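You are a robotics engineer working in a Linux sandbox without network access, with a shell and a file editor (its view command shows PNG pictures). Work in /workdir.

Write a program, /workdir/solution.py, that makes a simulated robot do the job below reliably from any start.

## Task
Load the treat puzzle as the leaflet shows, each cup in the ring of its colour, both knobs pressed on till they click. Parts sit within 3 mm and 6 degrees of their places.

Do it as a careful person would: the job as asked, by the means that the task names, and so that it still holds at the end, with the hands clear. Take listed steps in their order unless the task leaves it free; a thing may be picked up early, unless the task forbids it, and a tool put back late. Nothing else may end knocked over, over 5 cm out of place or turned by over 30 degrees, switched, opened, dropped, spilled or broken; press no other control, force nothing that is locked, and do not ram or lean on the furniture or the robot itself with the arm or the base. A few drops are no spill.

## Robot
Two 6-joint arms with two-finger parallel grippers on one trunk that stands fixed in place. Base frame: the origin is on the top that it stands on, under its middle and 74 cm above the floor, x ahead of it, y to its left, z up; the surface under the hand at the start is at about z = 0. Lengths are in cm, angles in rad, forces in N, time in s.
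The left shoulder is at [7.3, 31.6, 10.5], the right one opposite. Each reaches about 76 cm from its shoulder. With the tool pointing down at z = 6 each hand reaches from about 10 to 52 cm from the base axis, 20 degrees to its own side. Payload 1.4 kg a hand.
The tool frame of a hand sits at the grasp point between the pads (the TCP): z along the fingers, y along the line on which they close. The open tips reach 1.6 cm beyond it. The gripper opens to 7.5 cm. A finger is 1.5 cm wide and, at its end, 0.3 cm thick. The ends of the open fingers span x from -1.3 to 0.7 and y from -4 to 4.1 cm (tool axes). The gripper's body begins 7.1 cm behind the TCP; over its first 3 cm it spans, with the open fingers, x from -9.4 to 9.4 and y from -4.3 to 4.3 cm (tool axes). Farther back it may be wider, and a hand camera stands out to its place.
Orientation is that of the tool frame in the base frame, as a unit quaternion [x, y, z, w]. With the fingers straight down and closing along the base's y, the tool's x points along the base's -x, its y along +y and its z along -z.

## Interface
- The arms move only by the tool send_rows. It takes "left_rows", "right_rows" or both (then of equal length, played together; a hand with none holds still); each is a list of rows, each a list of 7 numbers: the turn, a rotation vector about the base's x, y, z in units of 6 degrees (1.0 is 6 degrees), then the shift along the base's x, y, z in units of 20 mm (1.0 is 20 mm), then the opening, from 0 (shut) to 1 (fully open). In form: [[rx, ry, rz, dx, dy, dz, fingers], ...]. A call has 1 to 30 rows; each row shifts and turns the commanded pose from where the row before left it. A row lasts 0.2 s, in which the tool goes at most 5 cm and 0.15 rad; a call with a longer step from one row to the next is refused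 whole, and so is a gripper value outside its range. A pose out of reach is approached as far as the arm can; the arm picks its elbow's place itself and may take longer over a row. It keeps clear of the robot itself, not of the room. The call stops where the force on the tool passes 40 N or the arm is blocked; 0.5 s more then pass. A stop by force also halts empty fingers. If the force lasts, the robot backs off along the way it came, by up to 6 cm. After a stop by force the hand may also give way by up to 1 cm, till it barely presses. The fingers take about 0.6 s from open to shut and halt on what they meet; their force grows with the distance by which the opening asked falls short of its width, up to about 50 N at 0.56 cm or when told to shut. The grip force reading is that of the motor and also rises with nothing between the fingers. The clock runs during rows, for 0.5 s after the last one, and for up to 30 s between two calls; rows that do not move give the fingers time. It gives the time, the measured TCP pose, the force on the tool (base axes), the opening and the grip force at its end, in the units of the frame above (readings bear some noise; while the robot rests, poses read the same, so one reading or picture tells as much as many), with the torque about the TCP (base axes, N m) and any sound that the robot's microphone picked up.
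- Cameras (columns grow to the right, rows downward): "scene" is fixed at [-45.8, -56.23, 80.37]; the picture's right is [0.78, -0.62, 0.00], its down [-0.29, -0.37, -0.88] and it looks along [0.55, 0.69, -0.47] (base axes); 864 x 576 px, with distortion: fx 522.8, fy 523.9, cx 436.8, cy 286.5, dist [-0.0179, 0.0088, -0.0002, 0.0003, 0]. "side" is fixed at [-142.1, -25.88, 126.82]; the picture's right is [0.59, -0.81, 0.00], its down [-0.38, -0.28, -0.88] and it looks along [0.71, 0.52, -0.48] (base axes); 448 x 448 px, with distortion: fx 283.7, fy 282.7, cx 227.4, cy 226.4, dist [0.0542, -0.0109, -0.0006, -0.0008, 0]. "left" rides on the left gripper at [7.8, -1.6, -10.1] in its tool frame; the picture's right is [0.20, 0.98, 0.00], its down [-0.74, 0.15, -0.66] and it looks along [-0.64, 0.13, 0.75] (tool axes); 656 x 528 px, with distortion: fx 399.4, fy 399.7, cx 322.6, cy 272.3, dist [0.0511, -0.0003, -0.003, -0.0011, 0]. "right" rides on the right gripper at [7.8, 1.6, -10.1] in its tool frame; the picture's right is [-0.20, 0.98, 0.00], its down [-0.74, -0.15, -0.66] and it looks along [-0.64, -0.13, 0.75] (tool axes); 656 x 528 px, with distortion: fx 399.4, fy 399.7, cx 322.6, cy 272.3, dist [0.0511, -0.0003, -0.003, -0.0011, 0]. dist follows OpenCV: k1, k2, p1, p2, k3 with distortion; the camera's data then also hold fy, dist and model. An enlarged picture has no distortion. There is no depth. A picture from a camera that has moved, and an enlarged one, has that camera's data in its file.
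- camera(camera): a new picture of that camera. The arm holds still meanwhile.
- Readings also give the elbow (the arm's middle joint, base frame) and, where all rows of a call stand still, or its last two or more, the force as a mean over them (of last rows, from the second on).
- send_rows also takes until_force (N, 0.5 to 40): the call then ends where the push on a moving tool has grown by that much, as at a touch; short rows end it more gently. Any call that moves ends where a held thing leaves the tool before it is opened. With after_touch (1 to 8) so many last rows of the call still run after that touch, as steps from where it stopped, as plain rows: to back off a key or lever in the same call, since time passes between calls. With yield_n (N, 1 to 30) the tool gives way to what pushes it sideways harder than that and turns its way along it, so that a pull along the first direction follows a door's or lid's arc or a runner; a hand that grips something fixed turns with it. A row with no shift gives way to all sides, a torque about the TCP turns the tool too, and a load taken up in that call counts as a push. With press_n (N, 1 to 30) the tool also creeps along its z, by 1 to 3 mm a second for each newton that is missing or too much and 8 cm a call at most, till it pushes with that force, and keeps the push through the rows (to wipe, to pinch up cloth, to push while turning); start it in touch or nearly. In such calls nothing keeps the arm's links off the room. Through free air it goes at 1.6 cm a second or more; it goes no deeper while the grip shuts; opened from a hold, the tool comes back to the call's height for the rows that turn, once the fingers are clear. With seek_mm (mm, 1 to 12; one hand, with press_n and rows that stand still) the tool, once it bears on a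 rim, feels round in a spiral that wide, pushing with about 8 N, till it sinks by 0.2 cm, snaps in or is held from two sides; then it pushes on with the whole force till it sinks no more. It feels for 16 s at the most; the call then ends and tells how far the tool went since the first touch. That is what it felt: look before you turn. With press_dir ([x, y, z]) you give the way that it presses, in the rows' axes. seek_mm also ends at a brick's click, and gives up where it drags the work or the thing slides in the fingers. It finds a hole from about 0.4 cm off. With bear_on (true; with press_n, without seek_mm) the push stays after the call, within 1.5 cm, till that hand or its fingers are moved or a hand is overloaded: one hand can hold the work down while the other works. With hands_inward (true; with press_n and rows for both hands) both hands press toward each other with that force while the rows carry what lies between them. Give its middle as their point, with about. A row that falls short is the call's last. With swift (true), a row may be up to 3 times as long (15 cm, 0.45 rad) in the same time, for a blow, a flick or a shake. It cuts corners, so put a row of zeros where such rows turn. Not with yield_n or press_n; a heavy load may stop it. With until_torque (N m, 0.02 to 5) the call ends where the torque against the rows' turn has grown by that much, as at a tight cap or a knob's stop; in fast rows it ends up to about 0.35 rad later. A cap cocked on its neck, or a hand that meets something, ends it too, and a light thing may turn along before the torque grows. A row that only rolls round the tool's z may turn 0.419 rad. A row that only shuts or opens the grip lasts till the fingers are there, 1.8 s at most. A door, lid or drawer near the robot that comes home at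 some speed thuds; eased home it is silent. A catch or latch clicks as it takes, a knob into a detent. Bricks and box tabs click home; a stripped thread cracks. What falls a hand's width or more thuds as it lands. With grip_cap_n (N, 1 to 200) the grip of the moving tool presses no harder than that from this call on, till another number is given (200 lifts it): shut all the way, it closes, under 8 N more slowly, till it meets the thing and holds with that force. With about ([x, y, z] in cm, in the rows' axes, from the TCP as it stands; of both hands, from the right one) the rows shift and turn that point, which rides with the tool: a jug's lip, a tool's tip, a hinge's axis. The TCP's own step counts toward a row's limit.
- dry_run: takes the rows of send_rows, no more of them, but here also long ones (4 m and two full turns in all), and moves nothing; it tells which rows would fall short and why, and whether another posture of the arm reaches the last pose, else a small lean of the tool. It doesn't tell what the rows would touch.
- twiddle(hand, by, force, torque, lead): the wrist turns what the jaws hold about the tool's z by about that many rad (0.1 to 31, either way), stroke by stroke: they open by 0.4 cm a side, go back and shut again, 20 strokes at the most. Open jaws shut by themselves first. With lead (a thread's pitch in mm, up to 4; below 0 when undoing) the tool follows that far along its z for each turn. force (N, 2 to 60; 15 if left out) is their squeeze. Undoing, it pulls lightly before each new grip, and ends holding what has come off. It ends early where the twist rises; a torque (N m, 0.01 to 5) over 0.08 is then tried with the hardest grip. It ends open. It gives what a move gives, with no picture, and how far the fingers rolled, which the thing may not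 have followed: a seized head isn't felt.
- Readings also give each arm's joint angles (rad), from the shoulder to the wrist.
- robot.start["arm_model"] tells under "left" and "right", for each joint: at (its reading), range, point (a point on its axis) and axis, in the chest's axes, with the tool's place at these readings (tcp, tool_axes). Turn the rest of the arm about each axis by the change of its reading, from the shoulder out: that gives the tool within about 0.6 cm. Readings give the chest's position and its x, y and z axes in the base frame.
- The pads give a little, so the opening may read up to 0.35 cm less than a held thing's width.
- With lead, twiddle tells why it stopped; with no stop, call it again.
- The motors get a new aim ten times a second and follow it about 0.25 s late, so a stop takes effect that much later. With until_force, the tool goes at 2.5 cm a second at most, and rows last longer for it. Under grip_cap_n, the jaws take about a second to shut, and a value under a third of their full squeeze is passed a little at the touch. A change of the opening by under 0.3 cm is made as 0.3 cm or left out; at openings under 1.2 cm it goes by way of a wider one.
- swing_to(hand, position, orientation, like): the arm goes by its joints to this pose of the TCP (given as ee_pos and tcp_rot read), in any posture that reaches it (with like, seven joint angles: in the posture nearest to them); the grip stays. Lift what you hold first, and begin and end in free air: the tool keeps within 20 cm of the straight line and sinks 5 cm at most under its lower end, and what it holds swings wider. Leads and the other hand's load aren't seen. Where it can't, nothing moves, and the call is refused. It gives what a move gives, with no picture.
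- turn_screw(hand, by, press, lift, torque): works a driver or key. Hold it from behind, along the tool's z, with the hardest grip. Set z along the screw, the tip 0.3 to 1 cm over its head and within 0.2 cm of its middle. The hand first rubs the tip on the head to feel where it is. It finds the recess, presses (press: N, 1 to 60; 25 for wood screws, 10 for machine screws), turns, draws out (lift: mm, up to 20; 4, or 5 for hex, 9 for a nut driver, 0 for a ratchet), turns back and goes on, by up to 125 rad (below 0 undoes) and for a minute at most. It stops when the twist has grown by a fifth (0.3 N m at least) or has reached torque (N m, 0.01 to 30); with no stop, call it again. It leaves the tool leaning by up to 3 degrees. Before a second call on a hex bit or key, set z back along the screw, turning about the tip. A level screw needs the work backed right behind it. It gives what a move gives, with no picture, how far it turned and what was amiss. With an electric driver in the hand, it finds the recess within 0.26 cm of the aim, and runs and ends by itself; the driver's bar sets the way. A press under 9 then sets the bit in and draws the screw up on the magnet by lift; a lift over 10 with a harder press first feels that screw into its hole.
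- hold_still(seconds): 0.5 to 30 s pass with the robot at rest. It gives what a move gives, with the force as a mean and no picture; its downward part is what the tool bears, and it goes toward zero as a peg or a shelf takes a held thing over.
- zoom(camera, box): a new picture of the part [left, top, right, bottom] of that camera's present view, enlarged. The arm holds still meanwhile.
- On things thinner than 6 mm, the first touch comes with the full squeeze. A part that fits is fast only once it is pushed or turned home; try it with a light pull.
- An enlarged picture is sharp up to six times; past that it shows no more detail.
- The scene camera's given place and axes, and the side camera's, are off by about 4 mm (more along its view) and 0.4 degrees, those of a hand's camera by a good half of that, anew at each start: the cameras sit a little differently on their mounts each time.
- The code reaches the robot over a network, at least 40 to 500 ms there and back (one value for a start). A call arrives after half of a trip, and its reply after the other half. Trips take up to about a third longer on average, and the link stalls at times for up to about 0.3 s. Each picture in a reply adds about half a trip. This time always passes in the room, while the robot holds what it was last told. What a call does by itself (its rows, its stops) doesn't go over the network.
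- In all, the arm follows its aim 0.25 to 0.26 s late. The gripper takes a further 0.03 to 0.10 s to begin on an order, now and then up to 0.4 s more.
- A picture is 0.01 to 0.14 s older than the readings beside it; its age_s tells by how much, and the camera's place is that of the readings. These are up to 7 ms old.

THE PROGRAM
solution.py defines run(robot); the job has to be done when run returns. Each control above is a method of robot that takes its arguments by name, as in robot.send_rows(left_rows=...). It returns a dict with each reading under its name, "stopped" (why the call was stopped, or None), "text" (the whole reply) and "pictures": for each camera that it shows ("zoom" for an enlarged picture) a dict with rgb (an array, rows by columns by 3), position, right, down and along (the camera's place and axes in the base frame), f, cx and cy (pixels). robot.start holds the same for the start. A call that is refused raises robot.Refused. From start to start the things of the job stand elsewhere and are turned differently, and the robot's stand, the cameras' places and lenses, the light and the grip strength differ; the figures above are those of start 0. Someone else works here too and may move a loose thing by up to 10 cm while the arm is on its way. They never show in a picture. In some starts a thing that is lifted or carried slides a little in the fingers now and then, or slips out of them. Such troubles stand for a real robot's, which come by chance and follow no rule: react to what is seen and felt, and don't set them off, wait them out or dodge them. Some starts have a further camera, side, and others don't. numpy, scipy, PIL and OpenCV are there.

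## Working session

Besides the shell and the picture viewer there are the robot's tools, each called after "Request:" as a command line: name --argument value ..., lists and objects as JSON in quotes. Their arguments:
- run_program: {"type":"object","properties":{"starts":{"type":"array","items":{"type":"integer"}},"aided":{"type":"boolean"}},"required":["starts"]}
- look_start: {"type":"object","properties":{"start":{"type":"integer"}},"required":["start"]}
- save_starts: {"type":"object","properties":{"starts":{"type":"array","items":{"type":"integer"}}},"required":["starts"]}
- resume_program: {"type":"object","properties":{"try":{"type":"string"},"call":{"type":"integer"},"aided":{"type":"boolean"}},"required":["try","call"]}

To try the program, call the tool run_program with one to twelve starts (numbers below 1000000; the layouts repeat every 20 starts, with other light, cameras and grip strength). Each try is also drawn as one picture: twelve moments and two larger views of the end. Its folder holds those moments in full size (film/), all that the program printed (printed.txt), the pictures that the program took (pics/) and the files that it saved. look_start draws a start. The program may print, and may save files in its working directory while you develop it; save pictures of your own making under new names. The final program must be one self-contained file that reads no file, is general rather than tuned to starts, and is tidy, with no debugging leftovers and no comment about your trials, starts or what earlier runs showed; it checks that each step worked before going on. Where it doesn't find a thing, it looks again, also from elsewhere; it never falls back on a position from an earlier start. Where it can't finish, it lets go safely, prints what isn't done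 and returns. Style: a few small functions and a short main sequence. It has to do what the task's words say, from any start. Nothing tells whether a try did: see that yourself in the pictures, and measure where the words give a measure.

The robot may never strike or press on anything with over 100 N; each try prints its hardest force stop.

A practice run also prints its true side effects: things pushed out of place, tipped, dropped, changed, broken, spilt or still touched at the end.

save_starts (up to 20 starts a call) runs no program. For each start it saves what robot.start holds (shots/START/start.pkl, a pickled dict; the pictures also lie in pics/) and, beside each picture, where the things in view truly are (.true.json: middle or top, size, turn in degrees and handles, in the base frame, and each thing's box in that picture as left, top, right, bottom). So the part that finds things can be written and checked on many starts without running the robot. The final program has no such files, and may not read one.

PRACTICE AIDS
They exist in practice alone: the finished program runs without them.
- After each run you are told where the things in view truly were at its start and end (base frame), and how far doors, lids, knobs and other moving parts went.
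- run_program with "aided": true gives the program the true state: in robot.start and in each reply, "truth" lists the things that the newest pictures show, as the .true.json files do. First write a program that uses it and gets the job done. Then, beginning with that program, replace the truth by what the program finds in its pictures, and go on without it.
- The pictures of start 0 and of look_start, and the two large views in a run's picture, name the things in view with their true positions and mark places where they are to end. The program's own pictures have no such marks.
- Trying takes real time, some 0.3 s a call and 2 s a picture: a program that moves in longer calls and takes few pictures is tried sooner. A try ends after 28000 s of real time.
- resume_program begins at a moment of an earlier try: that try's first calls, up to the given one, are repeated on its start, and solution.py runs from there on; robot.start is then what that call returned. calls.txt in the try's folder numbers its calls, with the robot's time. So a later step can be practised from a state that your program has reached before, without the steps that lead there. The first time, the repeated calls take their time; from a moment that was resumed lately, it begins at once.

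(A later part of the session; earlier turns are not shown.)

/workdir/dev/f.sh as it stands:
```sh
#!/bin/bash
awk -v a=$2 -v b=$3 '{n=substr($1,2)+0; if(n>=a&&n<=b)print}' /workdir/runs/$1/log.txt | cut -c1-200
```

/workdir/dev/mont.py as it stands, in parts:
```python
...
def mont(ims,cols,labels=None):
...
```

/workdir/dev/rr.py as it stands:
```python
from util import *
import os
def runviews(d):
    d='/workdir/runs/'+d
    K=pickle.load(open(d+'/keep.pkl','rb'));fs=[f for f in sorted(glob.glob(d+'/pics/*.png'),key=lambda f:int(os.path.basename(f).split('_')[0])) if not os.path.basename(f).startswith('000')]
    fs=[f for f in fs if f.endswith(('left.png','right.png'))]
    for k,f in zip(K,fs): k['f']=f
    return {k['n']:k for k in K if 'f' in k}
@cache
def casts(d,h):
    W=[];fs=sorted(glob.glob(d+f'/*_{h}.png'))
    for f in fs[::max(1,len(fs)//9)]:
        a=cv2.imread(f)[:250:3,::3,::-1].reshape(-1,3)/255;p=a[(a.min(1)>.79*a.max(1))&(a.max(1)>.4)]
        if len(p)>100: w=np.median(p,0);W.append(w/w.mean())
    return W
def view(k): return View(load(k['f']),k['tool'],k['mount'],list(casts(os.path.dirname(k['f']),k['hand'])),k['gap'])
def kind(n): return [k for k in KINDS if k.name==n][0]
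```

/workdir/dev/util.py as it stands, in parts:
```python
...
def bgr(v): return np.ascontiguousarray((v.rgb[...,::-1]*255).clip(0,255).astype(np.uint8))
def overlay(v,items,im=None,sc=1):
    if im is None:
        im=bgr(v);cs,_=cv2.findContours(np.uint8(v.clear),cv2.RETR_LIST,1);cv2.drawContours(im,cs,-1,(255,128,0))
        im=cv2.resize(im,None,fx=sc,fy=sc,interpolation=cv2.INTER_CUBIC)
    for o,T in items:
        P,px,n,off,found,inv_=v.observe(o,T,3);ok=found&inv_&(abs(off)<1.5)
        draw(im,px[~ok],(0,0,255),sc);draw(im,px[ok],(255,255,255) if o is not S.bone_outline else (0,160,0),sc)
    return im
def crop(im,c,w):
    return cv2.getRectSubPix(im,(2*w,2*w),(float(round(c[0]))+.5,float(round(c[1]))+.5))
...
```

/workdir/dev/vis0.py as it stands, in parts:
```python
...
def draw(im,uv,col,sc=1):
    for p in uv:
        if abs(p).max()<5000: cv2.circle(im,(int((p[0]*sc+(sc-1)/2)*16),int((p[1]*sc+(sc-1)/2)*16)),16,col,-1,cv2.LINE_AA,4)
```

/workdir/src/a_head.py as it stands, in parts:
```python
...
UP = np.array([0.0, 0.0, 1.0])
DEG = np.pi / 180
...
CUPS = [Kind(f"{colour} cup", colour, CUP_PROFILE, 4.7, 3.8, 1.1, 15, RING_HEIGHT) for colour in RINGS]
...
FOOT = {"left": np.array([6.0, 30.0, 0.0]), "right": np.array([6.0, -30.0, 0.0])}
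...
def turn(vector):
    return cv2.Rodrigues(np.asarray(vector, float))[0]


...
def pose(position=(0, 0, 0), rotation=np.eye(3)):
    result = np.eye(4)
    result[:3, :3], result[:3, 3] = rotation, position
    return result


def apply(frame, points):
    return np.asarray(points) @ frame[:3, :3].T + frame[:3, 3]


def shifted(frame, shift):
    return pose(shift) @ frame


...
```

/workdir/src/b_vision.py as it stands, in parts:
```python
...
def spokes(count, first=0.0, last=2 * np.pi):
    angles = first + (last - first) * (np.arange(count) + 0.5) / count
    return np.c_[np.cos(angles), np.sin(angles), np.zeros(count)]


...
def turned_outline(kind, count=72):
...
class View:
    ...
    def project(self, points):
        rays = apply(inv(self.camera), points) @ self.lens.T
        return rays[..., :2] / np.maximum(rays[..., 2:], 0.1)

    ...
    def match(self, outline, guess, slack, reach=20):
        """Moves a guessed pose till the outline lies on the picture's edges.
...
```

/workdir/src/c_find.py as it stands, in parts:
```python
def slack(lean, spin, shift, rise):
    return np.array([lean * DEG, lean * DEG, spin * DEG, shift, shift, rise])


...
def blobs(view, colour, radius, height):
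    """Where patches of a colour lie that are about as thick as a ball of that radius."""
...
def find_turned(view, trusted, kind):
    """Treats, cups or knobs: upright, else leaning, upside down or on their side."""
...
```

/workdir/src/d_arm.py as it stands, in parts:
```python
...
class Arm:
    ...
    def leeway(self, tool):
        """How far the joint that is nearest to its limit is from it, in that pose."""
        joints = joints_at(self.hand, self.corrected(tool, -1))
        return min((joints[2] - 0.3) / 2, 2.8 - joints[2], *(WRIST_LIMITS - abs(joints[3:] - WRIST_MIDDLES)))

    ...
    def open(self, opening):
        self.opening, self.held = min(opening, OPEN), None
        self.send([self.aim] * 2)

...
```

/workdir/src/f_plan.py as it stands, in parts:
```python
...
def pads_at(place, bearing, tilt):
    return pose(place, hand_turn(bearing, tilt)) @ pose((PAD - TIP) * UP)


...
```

Request:
run_program --starts '[5,9,19,0,4,6]' --aided true

```text
start 5: the program ran to its end; ended at 842 s after 542 calls; force stops 0; side effects: none; picture: runs/016_start5/film.png
truly, at the start (base frame, cm): puzzle base middle [27.8, 12.7, 2.9], turned 12.0 degrees; mint treat middle [38.5, 44.4, 1.6], turned 65.0 degrees; liver treat middle [32.8, 42.4, 1.6], turned -62.0 degrees; mint treat middle [35.6, 37.4, 1.6], turned -160.0 degrees; liver treat middle [29.4, 50.1, 1.6], turned -22.0 degrees; mint treat middle [25.6, 43.8, 1.6], turned -56.0 degrees; liver treat middle [37.8, 26.1, 0.8], turned -78.0 degrees; hiding cup middle [26.0, -9.7, 2.7], turned -64.0 degrees; hiding cup middle [29.0, -18.3, 2.7], turned 100.0 degrees; hiding cup middle [13.6, -5.7, 1.9], turned -134.0 degrees; hiding cup middle [5.9, -7.9, 1.9], turned 177.0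 degrees; bone cover middle [38.3, -14.0, 2.1], turned -90.0 degrees; lock knob middle [33.4, 32.9, 2.1], turned -5.0 degrees; lock knob middle [17.4, 34.6, 2.1], turned -120.0 degrees; treat parts board middle [27.8, 42.1, 0.6], turned -90.0 degrees; cup parts board middle [30.5, -14.0, 0.6], turned -90.0 degrees
truly, at the end (base frame, cm): puzzle base middle [27.8, 12.7, 2.9], turned 12.0 degrees; hiding cup middle [21.9, 18.3, 3.7], turned -53.0 degrees; hiding cup middle [24.6, 5.3, 3.7], turned 141.0 degrees; hiding cup middle [33.7, 7.2, 3.7], turned -167.0 degrees; hiding cup middle [30.9, 20.1, 3.7], turned 174.0 degrees; bone cover middle [27.8, 12.7, 3.1], turned -169.0 degrees; lock knob middle [36.4, 14.5, 5.7], turned 178.0 degrees; lock knob middle [19.2, 10.9, 5.7], turned 146.0 degrees; treat parts board middle [27.9, 42.1, 0.6], turned -90.0 degrees; mane ring middle [21.3, -40.7, -18.6], turned -90.0 degrees; cup parts board middle [30.5, -14.0, 0.6], turned -90.0 degrees; head parts board middle [30.5, -32.5, -19.6], turned -90.0 degrees; puzzle leaflet middle [57.3, 12.2, 13.3], turned -87.0 degrees
Trying again: the knob needs another grip
The puzzle is loaded.

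start 9: the program ran to its end; ended at 774 s after 548 calls; force stops 0; side effects: none; picture: runs/016_start9/film.png
truly, at the start (base frame, cm): puzzle base middle [21.6, 10.0, 2.9], turned -178.0 degrees; mint treat middle [37.7, 43.4, 1.6], turned -89.0 degrees; liver treat middle [40.3, 35.8, 1.6], turned -156.0 degrees; mint treat middle [32.2, 39.4, 1.6], turned -100.0 degrees; liver treat middle [21.1, 30.5, 1.6], turned 8.0 degrees; mint treat middle [34.0, 32.4, 1.6], turned -3.0 degrees; liver treat middle [21.2, 43.8, 1.6], turned -100.0 degrees; mint treat middle [20.5, 37.5, 1.6], turned -124.0 degrees; hiding cup middle [29.0, -11.4, 2.7], turned -47.0 degrees; hiding cup middle [32.2, -26.1, 2.7], turned 177.0 degrees; hiding cup middle [4.0, -11.0, 1.9], turned -53.0 degrees; hiding cup middle [22.0, -14.0, 2.7], turned -178.0 degrees; bone cover middle [39.1, -17.5, 2.1], turned -88.0 degrees; lock knob middle [26.5, 25.8, 2.1], turned 55.0 degrees; lock knob middle [20.4, 25.0, 2.1], turned 159.0 degrees; treat parts board middle [30.8, 35.7, 0.6], turned -89.0 degrees
truly, at the end (base frame, cm): puzzle base middle [21.6, 10.0, 2.9], turned -178.0 degrees; mint treat middle [16.9, 16.5, 2.6], turned -173.0 degrees; mint treat middle [26.4, 3.5, 2.6], turned 44.0 degrees; mint treat middle [26.0, 16.7, 2.6], turned 89.0 degrees; hiding cup middle [29.1, -10.9, 2.7], turned -48.0 degrees; hiding cup middle [43.2, -9.1, 3.1], turned -52.0 degrees; hiding cup middle [4.0, -11.0, 1.9], turned -53.0 degrees; hiding cup middle [22.0, -14.0, 2.7], turned -178.0 degrees; bone cover middle [21.6, 10.1, 3.1], turned -178.0 degrees; lock knob middle [26.5, 25.8, 2.1], turned 55.0 degrees; lock knob middle [20.4, 25.0, 2.1], turned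 159.0 degrees; treat parts board middle [30.8, 35.7, 0.6], turned -89.0 degrees; cup parts board middle [31.3, -17.8, 0.6], turned -88.0 degrees
Trying again: the bone has slipped
Trying again: the red cup has slipped
Trying again: the red cup is not where it was seen
Trying again: the red cup is not where it was seen
Trying again: the red cup is not where it was seen
Trying again: the red cup is not where it was seen
Trying again: the red cup is not where it was seen
Trying again: the red cup needs another grip
Trying again: the red cup is not where it was seen
Trying again: the red cup needs another grip
Trying again: the red cup is not where it was seen
Stopped: the red cup could not be fitted. Not fitted: red cup, yellow cup, blue cup, purple cup, knob, knob

start 19: the program ran to its end; ended at 865 s after 633 calls; force stops 0; side effects: none; picture: runs/016_start19/film.png
truly, at the start (base frame, cm): puzzle base middle [32.8, 13.0, 2.9], turned -89.0 degrees; mint treat middle [36.1, 51.4, 1.6], turned -153.0 degrees; liver treat middle [40.6, 46.3, 1.6], turned -55.0 degrees; mint treat middle [35.8, 39.0, 1.6], turned -47.0 degrees; liver treat middle [30.5, 50.0, 1.6], turned -90.0 degrees; mint treat middle [27.1, 28.3, 0.8], turned -85.0 degrees; liver treat middle [28.1, 34.9, 1.6], turned -164.0 degrees; mint treat middle [23.3, 43.0, 1.6], turned -90.0 degrees; hiding cup middle [28.7, -12.1, 2.7], turned 42.0 degrees; hiding cup middle [30.3, -19.4, 2.7], turned -95.0 degrees; hiding cup middle [7.5, -14.9, 1.9], turned 113.0 degrees; hiding cup middle [22.5, -18.7, 2.7], turned -95.0 degrees; bone cover middle [38.8, -15.2, 2.1], turned -95.0 degrees; lock knob middle [21.9, 49.1, 2.1], turned -33.0 degrees; lock knob middle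 [20.3, 35.4, 2.1], turned 82.0 degrees; treat parts board middle [30.5, 43.0, 0.6], turned -90.0 degrees
truly, at the end (base frame, cm): puzzle base middle [32.8, 13.0, 2.9], turned -89.0 degrees; hiding cup middle [39.4, 17.8, 3.7], turned 98.0 degrees; hiding cup middle [26.1, 17.4, 3.7], turned -68.0 degrees; hiding cup middle [26.2, 8.2, 3.7], turned 5.0 degrees; hiding cup middle [39.6, 8.5, 3.7], turned 39.0 degrees; bone cover middle [32.8, 13.0, 3.1], turned -89.0 degrees; lock knob middle [33.0, 4.2, 5.7], turned -94.0 degrees; lock knob middle [32.6, 21.8, 5.7], turned -25.0 degrees; treat parts board middle [30.6, 42.9, 0.6], turned -90.0 degrees; cup parts board middle [31.1, -14.5, 0.6], turned -95.0 degrees; head parts board middle [30.5, -32.5, -19.6], turned -90.0 degrees; puzzle leaflet middle [58.2, 21.1, 13.3], turned -93.0 degrees
Trying again: the bone is not where it was seen
Trying again: something is in the hand's way
Trying again: the blue cup is not where it was seen
The puzzle is loaded.

start 0: the program ran to its end; ended at 857 s after 626 calls; force stops 0; side effects: none; picture: runs/016_start0/film.png
truly, at the start (base frame, cm): puzzle base middle [31.4, 13.5, 2.9], turned -168.0 degrees; mint treat middle [36.6, 50.8, 1.6], turned 28.0 degrees; liver treat middle [23.8, 51.2, 1.6], turned 75.0 degrees; mint treat middle [20.4, 42.2, 1.6], turned -16.0 degrees; liver treat middle [27.1, 35.2, 1.6], turned 59.0 degrees; mint treat middle [30.6, 52.5, 1.6], turned -38.0 degrees; liver treat middle [37.0, 34.3, 1.6], turned -103.0 degrees; mint treat middle [25.6, 43.2, 1.6], turned -128.0 degrees; hiding cup middle [30.1, -12.0, 2.7], turned -90.0 degrees; hiding cup middle [29.3, -18.4, 2.7], turned -13.0 degrees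; hiding cup middle [8.9, -7.2, 1.9], turned 41.0 degrees; hiding cup middle [13.3, -20.2, 1.9], turned 121.0 degrees; bone cover middle [38.4, -17.1, 2.1], turned -90.0 degrees; lock knob middle [41.8, 48.9, 2.1], turned 153.0 degrees; lock knob middle [21.5, 35.3, 2.1], turned 82.0 degrees; treat parts board middle [30.7, 43.3, 0.6], turned -95.0 degrees
truly, at the end (base frame, cm): puzzle base middle [31.4, 13.5, 2.9], turned -168.0 degrees; hiding cup middle [37.3, 8.1, 3.7], turned -48.0 degrees; hiding cup middle [34.4, 21.0, 3.7], turned -31.0 degrees; hiding cup middle [25.5, 19.0, 3.7], turned 82.0 degrees; hiding cup middle [28.3, 6.1, 3.7], turned 42.0 degrees; bone cover middle [31.4, 13.6, 3.1], turned -168.0 degrees; lock knob middle [22.8, 11.7, 5.7], turned 134.0 degrees; lock knob middle [40.0, 15.4, 5.7], turned 5.0 degrees; treat parts board middle [30.7, 43.3, 0.6], turned -95.0 degrees; cup parts board middle [30.6, -17.0, 0.6], turned -90.0 degrees
Trying again: the blue cup is not where it was seen
The puzzle is loaded.

start 4: the program ran to its end; ended at 999 s after 605 calls; force stops 0; side effects: none; picture: runs/016_start4/film.png
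truly, at the start (base frame, cm): puzzle base middle [34.3, 14.3, 2.9], turned 84.0 degrees; mint treat middle [38.9, 50.8, 1.6], turned 50.0 degrees; liver treat middle [40.0, 44.6, 1.6], turned 42.0 degrees; mint treat middle [32.9, 42.7, 1.6], turned -112.0 degrees; liver treat middle [27.9, 48.9, 1.6], turned -63.0 degrees; mint treat middle [27.9, 40.7, 1.6], turned 61.0 degrees; liver treat middle [35.7, 34.9, 1.6], turned -46.0 degrees; mint treat middle [23.4, 43.0, 1.6], turned -86.0 degrees; hiding cup middle [29.5, -6.4, 2.7], turned 160.0 degrees; hiding cup middle [32.8, -23.8, 2.7], turned -73.0 degrees; hiding cup middle [10.1, -12.6, 1.9], turned -60.0 degrees; hiding cup middle [23.8, -14.9, 2.7], turned -71.0 degrees; bone cover middle [39.6, -15.2, 2.1], turned -85.0 degrees; lock knob middle [21.3, 52.0, 2.1], turned -13.0 degrees; lock knob middle [21.7, 38.3, 2.1], turned -30.0 degrees; treat parts board middle [30.6, 43.5, 0.6], turned -86.0 degrees
truly, at the end (base frame, cm): puzzle base middle [34.3, 14.3, 2.9], turned 84.0 degrees; mint treat middle [28.2, 19.7, 2.6], turned 45.0 degrees; liver treat middle [34.3, 14.3, 2.6], turned -68.0 degrees; mint treat middle [41.3, 18.2, 2.6], turned 108.0 degrees; liver treat middle [34.8, 18.6, 2.6], turned 173.0 degrees; mint treat middle [40.4, 9.1, 2.6], turned 101.0 degrees; liver treat middle [34.0, 9.9, 2.6], turned -21.0 degrees; mint treat middle [27.2, 10.4, 2.6], turned -121.0 degrees; hiding cup middle [27.2, 10.4, 3.7], turned 155.0 degrees; hiding cup middle [40.3, 9.0, 3.7], turned -66.0 degrees; hiding cup middle [41.3, 18.2, 3.7], turned -7.0 degrees; hiding cup middle [28.1, 19.5, 3.7], turned -20.0 degrees; bone cover middle [34.2, 14.3, 3.1], turned -96.0 degrees; lock knob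 middle [35.2, 23.1, 5.7], turned -154.0 degrees; lock knob middle [33.4, 5.5, 5.7], turned -6.0 degrees; treat parts board middle [30.6, 43.5, 0.6], turned -86.0 degrees
Trying again: the yellow cup is not where it was seen
The puzzle is loaded.

start 6: the program ran to its end; ended at 887 s after 637 calls; force stops 0; side effects: none; picture: runs/016_start6/film.png
truly, at the start (base frame, cm): puzzle base middle [34.4, 26.2, 2.9], turned -91.0 degrees; mint treat middle [35.1, 44.2, 1.6], turned -110.0 degrees; liver treat middle [23.2, 44.3, 1.6], turned 142.0 degrees; mint treat middle [33.4, 50.1, 1.6], turned 80.0 degrees; liver treat middle [28.2, 43.5, 1.6], turned 36.0 degrees; mint treat middle [27.8, 50.6, 1.6], turned 23.0 degrees; liver treat middle [41.2, 47.6, 1.6], turned -135.0 degrees; mint treat middle [20.0, 54.8, 1.6], turned 36.0 degrees; hiding cup middle [26.8, 5.3, 2.7], turned -5.0 degrees; hiding cup middle [30.2, -9.0, 2.7], turned -90.0 degrees; hiding cup middle [10.0, 0.4, 1.9], turned 156.0 degrees; hiding cup middle [7.7, -8.9, 1.9], turned -135.0 degrees; bone cover middle [38.3, -4.0, 2.1], turned -90.0 degrees; lock knob middle [20.1, 60.1, 2.1], turned -114.0 degrees; lock knob middle [21.9, 49.0, 2.1], turned -171.0 degrees; treat parts board middle [30.5, 53.0, 0.6], turned -90.0 degrees
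truly, at the end (base frame, cm): puzzle base middle [34.4, 26.2, 2.9], turned -91.0 degrees; mint treat middle [27.8, 21.8, 2.6], turned -120.0 degrees; liver treat middle [34.3, 21.9, 2.6], turned -168.0 degrees; mint treat middle [41.0, 21.4, 2.6], turned 39.0 degrees; liver treat middle [34.3, 26.2, 2.6], turned -35.0 degrees; mint treat middle [41.1, 30.6, 2.6], turned -91.0 degrees; liver treat middle [34.5, 30.6, 2.6], turned -175.0 degrees; mint treat middle [27.9, 30.9, 2.6], turned -49.0 degrees; hiding cup middle [41.1, 30.7, 3.7], turned 13.0 degrees; hiding cup middle [27.8, 30.9, 3.7], turned -40.0 degrees; hiding cup middle [27.7, 21.8, 3.7], turned -110.0 degrees; hiding cup middle [40.8, 21.5, 3.7], turned -56.0 degrees; bone cover middle [34.3, 26.2, 3.1], turned -91.0 degrees; lock knob middle [34.2, 17.4, 5.7], turned -155.0 degrees; lock knob middle [34.6, 35.0, 5.7], turned 119.0 degrees; treat parts board middle [30.5, 53.0, 0.6], turned -90.0 degrees
Trying again: the liver treat is not where it was seen
Trying again: the bone is not where it was seen
Trying again: the knob is not where it was seen
The puzzle is loaded.
```

```bash
cd /workdir/dev; ./f.sh 016_start9 250 560 | grep -vE "lower|truth|sight|miss| base " | cut -c1-160; python3 - <<'E'
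from rr import *
K=runviews('016_start9')
L=[l for l in open('/workdir/runs/016_start9/log.txt') if 'red cup has slipped' in l];n0=int(L[0].split()[0][1:])
ns=[n for n in K if n>n0][:12]
cv2.imwrite('/tmp/a.png',mont([cv2.resize(bgr(view(K[n])),None,fx=.6,fy=.6) for n in ns],4,ns))
E
```

```text
#256 356s    seated? [-0.5  0.4  1. ]
#260 361s RESULT mint treat [0.4 0.5 0. ] 60 0.83
#263 372s LOOK right [11.  -3.6] [14.4 -5.8]
#264 372s    seen right yell[  3.8 -10.7   0. ]
#266 377s LOOK right [ 24.  -16.6] [ 20.8 -19. ]
#267 377s    seen right red [ 32.4 -26.1   0.5] blue[ 29.1 -11.3   0.4] purp[ 22.  -14.    0.4] bone[ 39.1 -17.5   0.6]
#269 377s PLAN bone True right 1.9 tilt 7 [ 39.1 -17.6   3.1] -88 [21.3  9.9  4.4] -178
#271 382s    seen right bone[ 39.1 -17.6   0.4]
#275 389s    pick [-1.  3. -0.] 106 0.91
#277 392s    pick [-0.1  0.2 -0.1] 87 1.0
#279 395s    open [ 0.3  0.5 -1.4] 6.0
#280 396s    shut [ 0.3  0.7 -1.5] 4.58
#283 400s NOTE send_rows ['stopped in row 1 (right hand): the held thing left the tool; the commanded pose is now the measured one']
#284 401s SETBACK the bone has slipped
#288 404s    seen right bone[ 38.4 -17.5   0.4] red [ 32.1 -26.2   0.6]
#290 404s PLAN bone True right 1.9 tilt -6 [ 38.4 -17.6   3. ] 93 [21.3  9.9  4.4] 2
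#292 412s    seen right blue[ 28.9 -11.3   0.5] bone[ 38.5 -17.5   0.6]
#295 417s    pick [ 0.6 -0.5 -0.5] 106 0.86
#298 421s    pick [-0.1  1.6 -0.1] 99 0.8
#300 424s    open [-1.3 -0.7 -1.5] 6.0
#301 425s    shut [ 0.1 -0.4 -0.5] 4.58
#305 432s    held [ 0.6 -0.1  0.3] [-0.1 -0.1  0.5] 71 75 0.85 
#305 432s    seen right blue[ 29.1 -11.    0.9]
#328 457s    seated? [0.2 0.5 0.4]
#332 462s RESULT bone [ 0.7 -0.4 -0.1] 101 0.85
#334 462s PLAN red cup True right 2.6 tilt -24 [ 31.7 -26.4   3.5] 15 [25.5 16.8  4.6] 62
#336 467s    seen right red [ 32.4 -26.2   0.5]
#339 471s    pick [-0.2  0.8  0.2] 72 1.0
#341 474s    pick [-0.1  0.9  0.8] 61 0.85
#343 477s    open [-0.2  0.1 -0.2] 6.13
#344 479s    shut [-0.3  0.5 -1.2] 4.56
#347 485s NOTE send_rows ['stopped in row 11 (right hand): the held thing left the tool; the commanded pose is now the measured one']
#348 486s SETBACK the red cup has slipped
#352 490s    seen right blue[ 29.2 -10.6   0.7]
#354 493s LOOK right [24.  -3.6] [21.7 -6.9]
#355 493s    seen right blue[ 29.1 -10.5   0.5] purp[ 22.  -13.7   0.7]
#357 495s LOOK right [ 24.  -16.6] [ 20.8 -19. ]
#358 495s    seen right blue[ 29.1 -10.7   0.4] purp[ 22.  -13.9   0.4] red [ 28.4 -20.5   1.8]
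#360 495s PLAN red cup True right 2.4 tilt -24 [ 28.  -20.8   4.6] 30 [25.5 16.3  4.6] 62
#362 498s    seen right blue[ 29.3 -10.8   0.5]
#362 498s SETBACK the red cup is not where it was seen
#366 502s    seen right blue[ 29.3 -10.8   0.5]
#368 506s LOOK right [ 24.  -16.6] [ 20.8 -19. ]
#369 506s    seen right blue[ 29.1 -10.7   0.4] purp[ 22.  -13.9   0.4] red [ 28.3 -20.5   4.2]L-1.00
#371 506s PLAN red cup False right 0.2 tilt 35 [ 28.6 -21.1   3.4] -75 [ 37.7 -11.7   3.8] 33
#373 514s    seen right purp[ 21.7 -14.2   0.4] blue[ 28.7 -11.    0. ]
#373 514s SETBACK the red cup is not where it was seen
#377 517s    seen right purp[ 21.7 -14.2   0.4] blue[ 28.7 -11.    0. ]
#379 519s LOOK right [ 24.  -29.6] [ 19.4 -18.5]
#380 519s    seen right purp[ 21.9 -14.    0.5]
#382 522s LOOK right [ 37.  -29.6] [ 35.5 -25.9]
#383 522s    seen right 
#386 530s LOOK left [ 11.  -16.6] [16.7 -6.1]
#387 530s    seen left blue[ 28.2 -11.5   0.8] red [ 27.4 -21.    3.1]L-0.27
#390 537s PLAN red cup False right 1.9 tilt 35 [ 28.5 -23.2   3.6] -60 [ 37.7 -11.7   4.3] 33
#392 539s    seen right 
#392 539s SETBACK the red cup is not where it was seen
#396 543s    seen right 
#398 545s LOOK right [ 24.  -29.6] [ 19.4 -18.5]
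#399 545s    seen right purp[ 22.  -14.    0.5]
#401 548s LOOK right [ 37.  -29.6] [ 35.5 -25.9]
#402 548s    seen right 
#405 557s LOOK left [ 11.  -16.6] [16.7 -6.1]
#406 557s    seen left blue[ 28.2 -11.5   0.7] red [ 27.4 -21.    2.9]L-0.30
#409 563s PLAN red cup False right 2.8 tilt 35 [ 28.5 -23.2   3.4] -60 [ 37.7 -11.7   4.4] 33
#411 566s    seen right 
#411 566s SETBACK the red cup is not where it was seen
#415 569s    seen right 
#417 571s LOOK right [ 24.  -29.6] [ 19.4 -18.5]
#418 571s    seen right purp[ 22.  -14.    0.4]
#420 574s LOOK right [ 37.  -29.6] [ 35.5 -25.9]
#421 574s    seen right 
#424 582s LOOK left [ 11.  -16.6] [16.7 -6.1]
#425 582s    seen left blue[ 28.3 -11.5   0.8] red [ 27.5 -21.2   2.9]L-0.26
#428 589s PLAN red cup False right 3.9 tilt 35 [ 28.7 -23.4   3.5] -60 [ 37.7 -11.7   4.3] 33
#430 592s    seen right 
#430 592s SETBACK the red cup is not where it was seen
#434 595s    seen right 
#436 597s LOOK right [ 24.  -29.6] [ 19.4 -18.5]
#437 597s    seen right purp[ 22.  -14.    0.4]
#439 600s LOOK right [ 37.  -29.6] [ 35.5 -25.9]
#440 600s    seen right 
#443 608s LOOK left [ 11.  -16.6] [16.7 -6.1]
#444 608s    seen left blue[ 28.2 -11.5   0.8] red [ 29.1 -24.1   2.6]L-0.41
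#447 615s PLAN red cup False right 3.2 tilt 20 [ 28.  -22.2   3. ] 120 [ 37.7 -11.7   4.4] 33
#449 621s    seen right purp[ 21.8 -13.8   0.7] red [ 28.1 -20.    2. ]L0.98
#449 621s SETBACK the red cup needs another grip
#453 624s    seen right blue[ 28.9 -10.7   0.5] purp[ 21.8 -13.9   0.6] red [ 28.2 -20.5   4. ]L-0.98
#455 624s PLAN red cup False right 0.3 tilt 35 [ 28.  -20.7   3.2] -105 [ 37.7 -11.7   3.9] 33
#458 635s    seen right purp[ 21.9 -14.2   0.3] blue[ 29.  -11.    0.1]
#458 635s SETBACK the red cup is not where it was seen
#462 639s    seen right purp[ 21.9 -14.2   0.4] blue[ 29.  -11.    0.1]
#464 645s LOOK right [ 24.  -16.6] [ 20.8 -19. ]
#465 645s    seen right blue[ 29.1 -10.6   0.4] purp[ 22.  -13.8   0.5] red [ 28.3 -20.5   4.2]L-1.00
#467 645s PLAN red cup False right 0.6 tilt -35 [ 27.8 -20.6   3.3] 15 [ 38.6 -18.    3.9] -88
#469 651s    seen right blue[ 29.3 -10.9   0.6] red [ 28.5 -20.6   4.4]L-1.00
#472 656s    pick [0.2 0.9 0.3] 50 0.69
#474 660s    pick [ 0.5  1.  -0.1] 37 0.51
#475 661s    open [-0.4  0.2 -0.2] 6.25
#476 663s    shut [ 0.   0.4 -1.1] 4.54
#494 693s    seen right purp[ 21.7 -14.2   0.3] blue[ 28.8 -11.    0.3]
#496 699s LOOK right [ 50.  -16.6] [ 30.9 -22.5]
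#497 699s    seen right blue[ 29.  -10.9   0.3] red [ 38.6 -18.9   3.1]L-0.26
#500 702s DRY left hand would fall short: row 19, 20, 21, 22, 23, 24, 25, 26, 27, 28 (row 19: the arm can't take that pose from this posture; sh
#501 702s DRY left hand would fall short: row 19, 20, 21, 22, 23, 24, 25 (row 19: the arm can't take that pose from this posture; short by 0.3 c
#502 702s DRY left hand would fall short: row 19, 20, 21, 22, 23, 24, 25, 26, 27, 28, 29, 30 (row 19: the arm can't take that pose from this pos
#504 702s PLAN red cup False right 4.9 tilt 20 [ 38.5 -16.7   3.8] 90 [ 37.7 -11.7   4.5] 33
#506 708s    seen right blue[ 28.8 -10.9   0.7] red [ 38.3 -18.9   3.4]L-0.33
#509 712s    pick [0.2 0.4 0.4] 70 0.97
#512 716s    pick [0.2 0.3 0.7] 57 0.8
#513 717s    open [ 0.9 -0.  -1.1] 6.0
#514 720s    shut [ 1.7  0.1 -0.3] 4.51
#524 738s    STRAIN [-11.9  -4.2 -10.3] [ 0.6 -0.6  2.8]
#529 744s    seen right red [43.6 -8.8  4.8]L-1.00
#531 744s PLAN red cup False right 0.4 tilt 35 [43.2 -8.3  4. ] 135 [43.1 -9.1  4.6] 30
#533 753s    seen right red [43.2 -8.7  2.7]
#533 753s SETBACK the red cup needs another grip
#537 756s    seen right red [43.2 -8.8  2.7]
#539 756s PLAN red cup True right 2.1 tilt -24 [42.8 -9.1  5.5] 30 [24.7 15.2  4.6] 63
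#541 763s    seen right 
#541 763s SETBACK the red cup is not where it was seen
```

View /tmp/a.png

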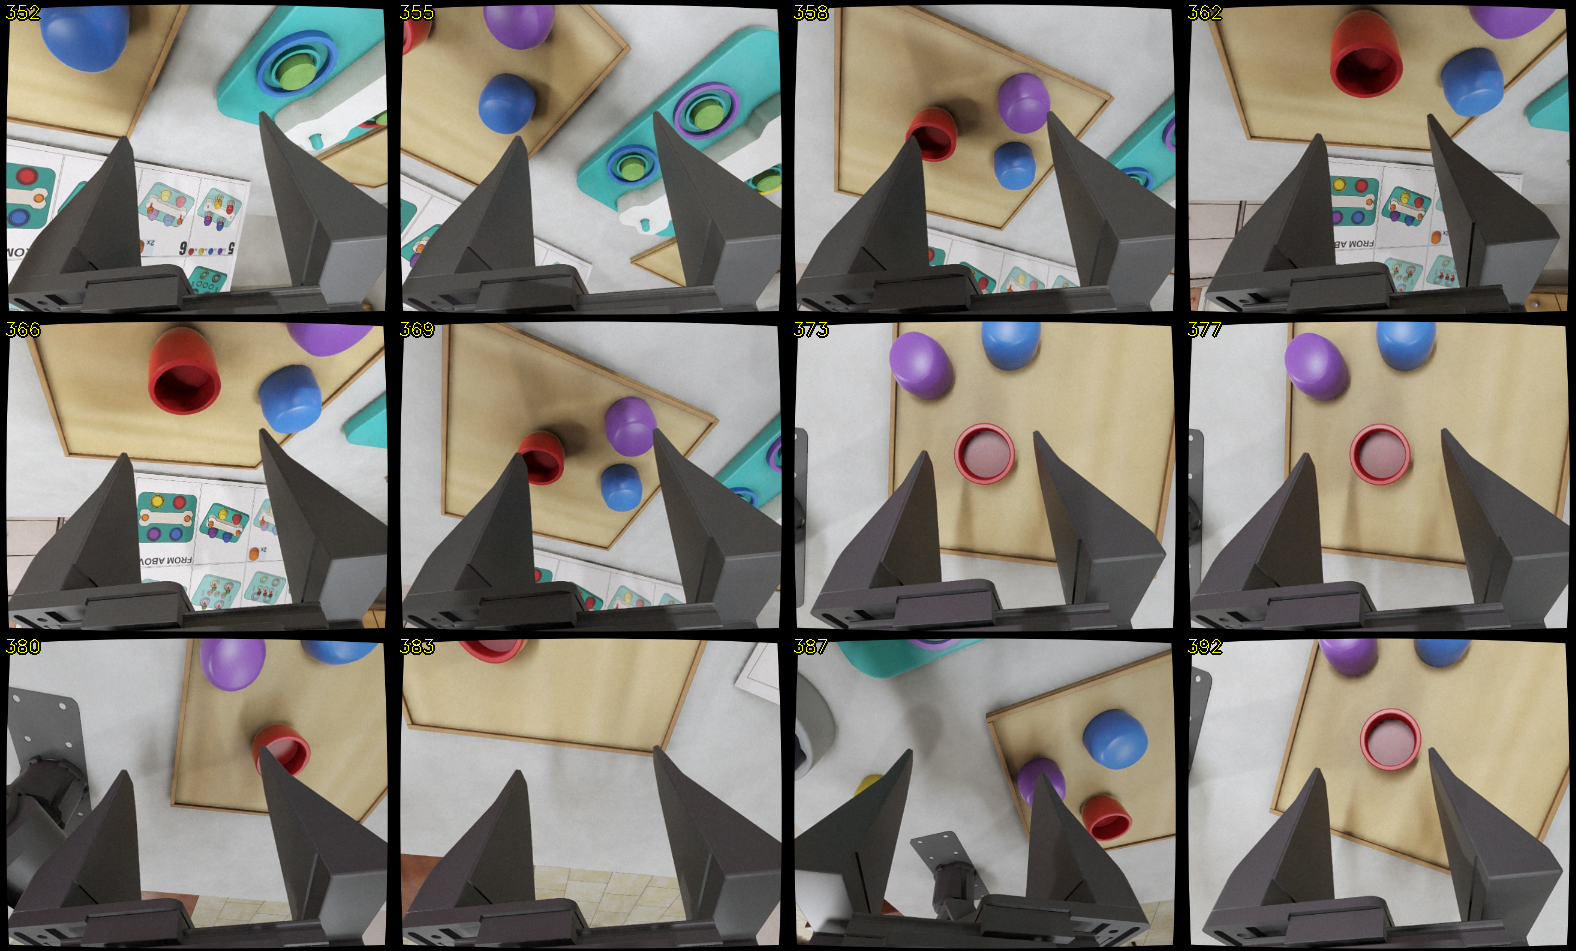

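```bash
cd /workdir/dev; cat t3.py | head -30; python3 - <<'E'
from rr import *
class A(Arm):
    def __init__(s,h): s.hand=h;s.error=np.zeros(3)
a=A('right')
print('lean dir (0=wrist outward):',list(range(0,181,30)))
for r in(15,20,25,30,35,40,45,50):
    row=[]
    for phi in range(0,181,30):
        best=-1
        for t in range(0,50,5):
            for side in(1,-1):
                for b in(phi,phi+180):
                    T=pads_at(FOOT['right']+(r,0,3.1),b*DEG,side*t*DEG)
                    if -T[:2,2]@(np.cos(phi*DEG),np.sin(phi*DEG))>=-1e-6 and min(a.leeway(T),a.leeway(shifted(T,4.5*UP)))>.04: best=max(best,t)
        row.append(best)
    print(r,row)
K=runviews('016_start9');kd=CUPS[0]
for n in(362,373,380,541):
    v=view(K[n]);b=blobs(v,'red',(kd.width+kd.height)/4,2.7);print(n,b,[(m.hits,m.share) for m in find_turned(v,v,kd)])
ns=[n for n in K if n>465]
cv2.imwrite('/tmp/a.png',mont([cv2.resize(bgr(view(K[n])),None,fx=.6,fy=.6) for n in ns],4,ns))
E
```

```text
from util import *
import time
def layout(s):
    T={}
    for c in ['scene','left','right','side']:
        for t in json.load(open(f'../shots/{s}/pics/000_{c}.true.json'))['things']: T[(t['name'],tuple(t['centre']))]=t
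    tb=Table();cups=list(CUPS);np.random.default_rng(s).shuffle(cups)
    for (n,_),t in T.items():
        if n=='puzzle base': tb.base=tpose(t)
        k={'liver treat':LIVER,'mint treat':MINT,'lock knob':KNOB,'bone cover':BONE}.get(n) or (cups.pop() if n=='hiding cup' else None)
        if k: tb.loose.append(Thing(k,tpose(t)))
    return tb

def arms(rng=None):
    o=[]
    for h in FOOT:
        a=Arm.__new__(Arm);a.hand=h;a.error=np.zeros(3) if rng is None else np.r_[rng.normal(size=2)*.04,-.5];o.append(a)
    return o
def best(tb,A,k,seat):
    goal=tb.base@pose(seat);c=[c for t in tb.of_kind(k) for c in carries(tb,A,t,goal)]
    if min([x.cost for x in c]+[9])>3: c+=[c for t in tb.of_kind(k) for c in relays(tb,A,t,goal)]
    return min(c,key=lambda c:c.cost,default=None)
def show(c): return 'NONE' if c is None else f"{c.arm.hand[0]}{c.cost:.1f}"+(f"t{np.degrees(np.arcsin(c.takes[0][1][2,0])):.0f}" if abs(c.takes[0][1][2,0])>.01 else '')+'R'*(not c.direct)
if __name__=='__main__':
  for s in range(20):
    tb=layout(s);o='';t0=time.time();A=arms(np.random.default_rng(s))
    for k,seat in STEPS:
        if tb.of_kind(k):
            c=best(tb,A,k,seat);t=c.thing if c else tb.of_kind(k)[0];tb.loose.remove(t);tb.vacated.append(t)
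            if not c or c.cost>1.5: o+=k.name[:2]+':'+show(c)+' '
lean dir (0=wrist outward): [0, 30, 60, 90, 120, 150, 180]
15 [30, 30, 40, 45, 45, 45, 45]
20 [25, 25, 35, 45, 45, 45, 45]
25 [15, 20, 30, 45, 45, 45, 45]
30 [10, 15, 25, 45, 45, 45, 45]
35 [5, 10, 15, 45, 45, 45, 45]
40 [0, 0, 5, 45, 45, 45, 45]
45 [-1, -1, 0, 20, 45, 45, 45]
50 [-1, -1, -1, -1, 45, 45, 45]
362 [array([ 29.03, -20.42,   2.7 ])] []
373 [] []
380 [array([ 30.2 , -20.72,   2.7 ])] []
541 [array([44.53, -8.65,  2.7 ]), array([ 52.47, -14.75,   2.7 ]), array([58.17, -1.35,  2.7 ])] []
```

View /tmp/a.png

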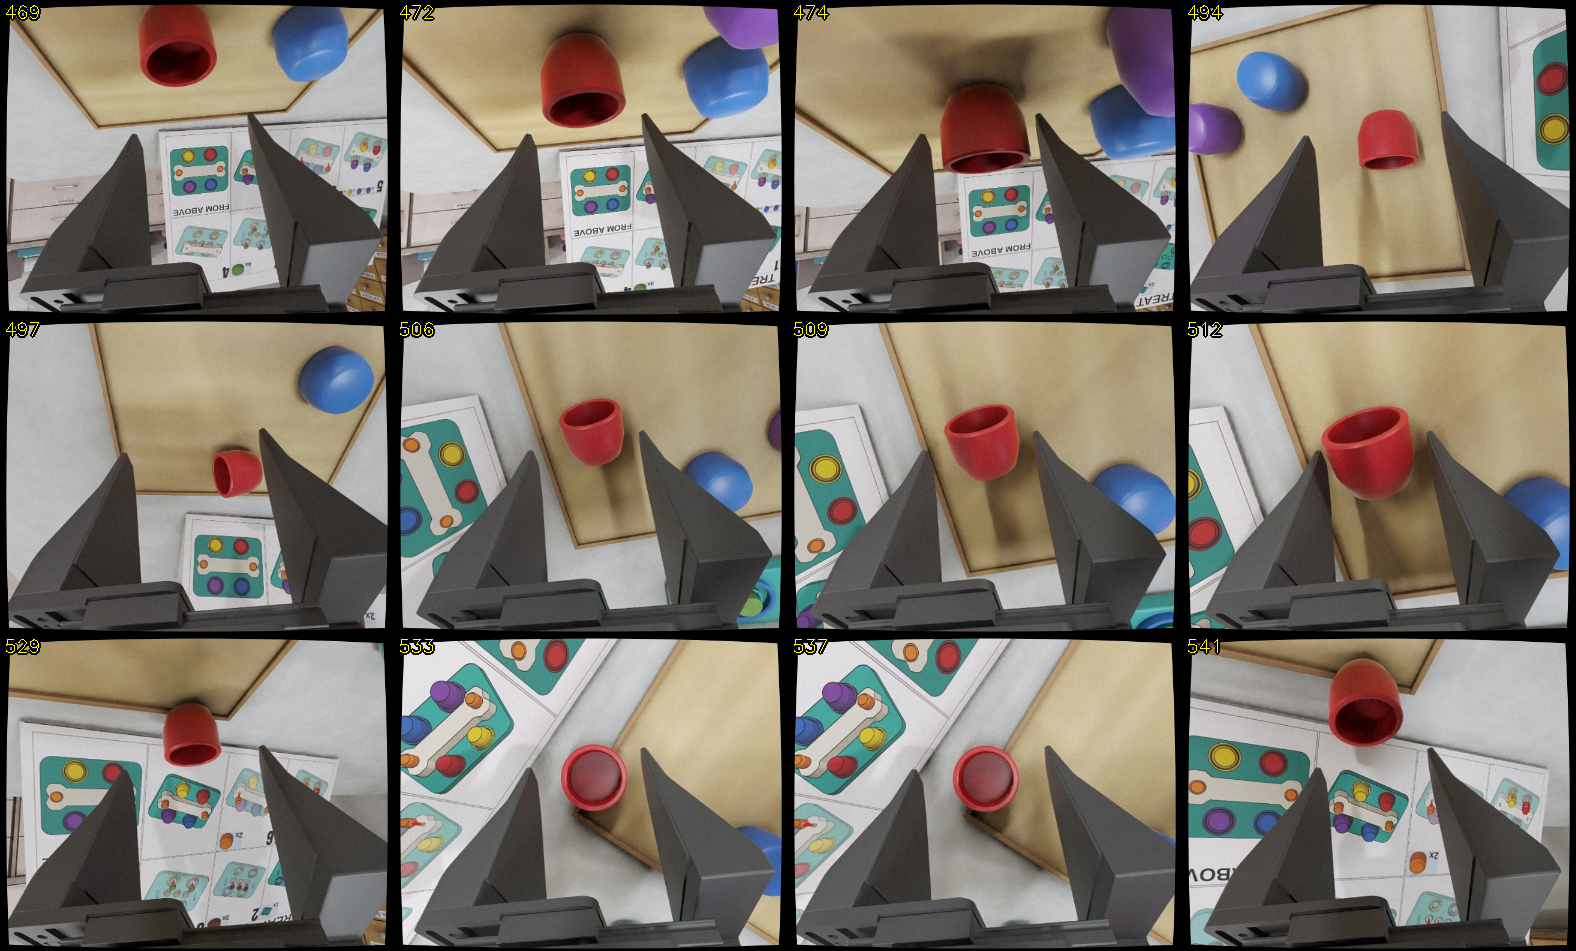

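```bash
cd /workdir/dev; cat > c2.py <<'E'
from rr import *
K=runviews('016_start9');kd=CUPS[0];o=turned_outline(kd);ims=[]
def best(v,mid):
    ms=[]
    for lean in [(0,0,0),(np.pi,0,0),*1.8*spokes(8)]:
        g=pose(mid,turn(lean))@pose(-1.9*UP);m=v.match(o,g,slack(12,0,1,1),32);m=v.match(o,m.pose,slack(12,0,1,1),20);ms.append(m)
    return ms
ns=(362,472,494,509,512,541,339,533)
for n in ns:
    v=view(K[n]);mid=blobs(v,'red',2.1,2.7)[0];ms=best(v,mid);m=max(ms,key=lambda m:m.hits);print(n,[(m.hits,round(float(m.pose[2,2]),1)) for m in ms])
    c=v.project(apply(m.pose,[(0,0,1.9)]))[0];im=overlay(v,[(o,m.pose)],sc=2.5);draw(im,v.project(apply(m.pose,2.0*spokes(30))),(255,255,0),2.5);ims.append(crop(im,c*2.5,230))
cv2.imwrite('/tmp/a.png',mont(ims,4,ns))
E
python3 c2.py
```

```text
362 [(25, 0.9), (53, -1.0), (23, -0.3), (47, -0.6), (43, -0.6), (39, -0.4), (37, -0.3), (40, -0.2), (39, -0.2), (41, -0.0)]
472 [(34, 1.0), (45, -1.0), (31, -0.1), (34, -0.1), (33, -0.4), (34, -0.2), (35, 0.2), (31, -0.7), (27, -0.7), (33, 0.2)]
494 [(41, 1.0), (46, -1.0), (47, -0.9), (42, -0.5), (42, -0.5), (71, -0.3), (69, -0.3), (42, -0.4), (42, -0.4), (39, -0.8)]
509 [(35, 1.0), (44, -1.0), (39, -0.8), (39, -0.5), (43, -0.5), (71, -0.3), (70, -0.3), (29, -0.4), (34, -0.0), (41, 0.2)]
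512 [(37, 1.0), (41, -1.0), (30, -0.2), (35, -0.4), (36, -0.5), (58, -0.3), (59, -0.3), (35, -0.8), (25, -0.2), (18, -0.3)]
541 [(34, 1.0), (46, -1.0), (24, -0.2), (46, -0.6), (43, -0.6), (38, -0.4), (39, -0.3), (42, -0.3), (43, -0.3), (33, 0.4)]
339 [(72, 1.0), (44, -0.9), (19, -0.1), (47, -0.1), (40, -0.1), (26, -0.5), (25, 0.1), (66, -0.1), (64, -0.1), (16, 0.2)]
533 [(72, 1.0), (72, -1.0), (28, -0.5), (36, -0.8), (67, -1.0), (72, -1.0), (29, -0.4), (72, -1.0), (30, -0.4), (72, -1.0)]
```

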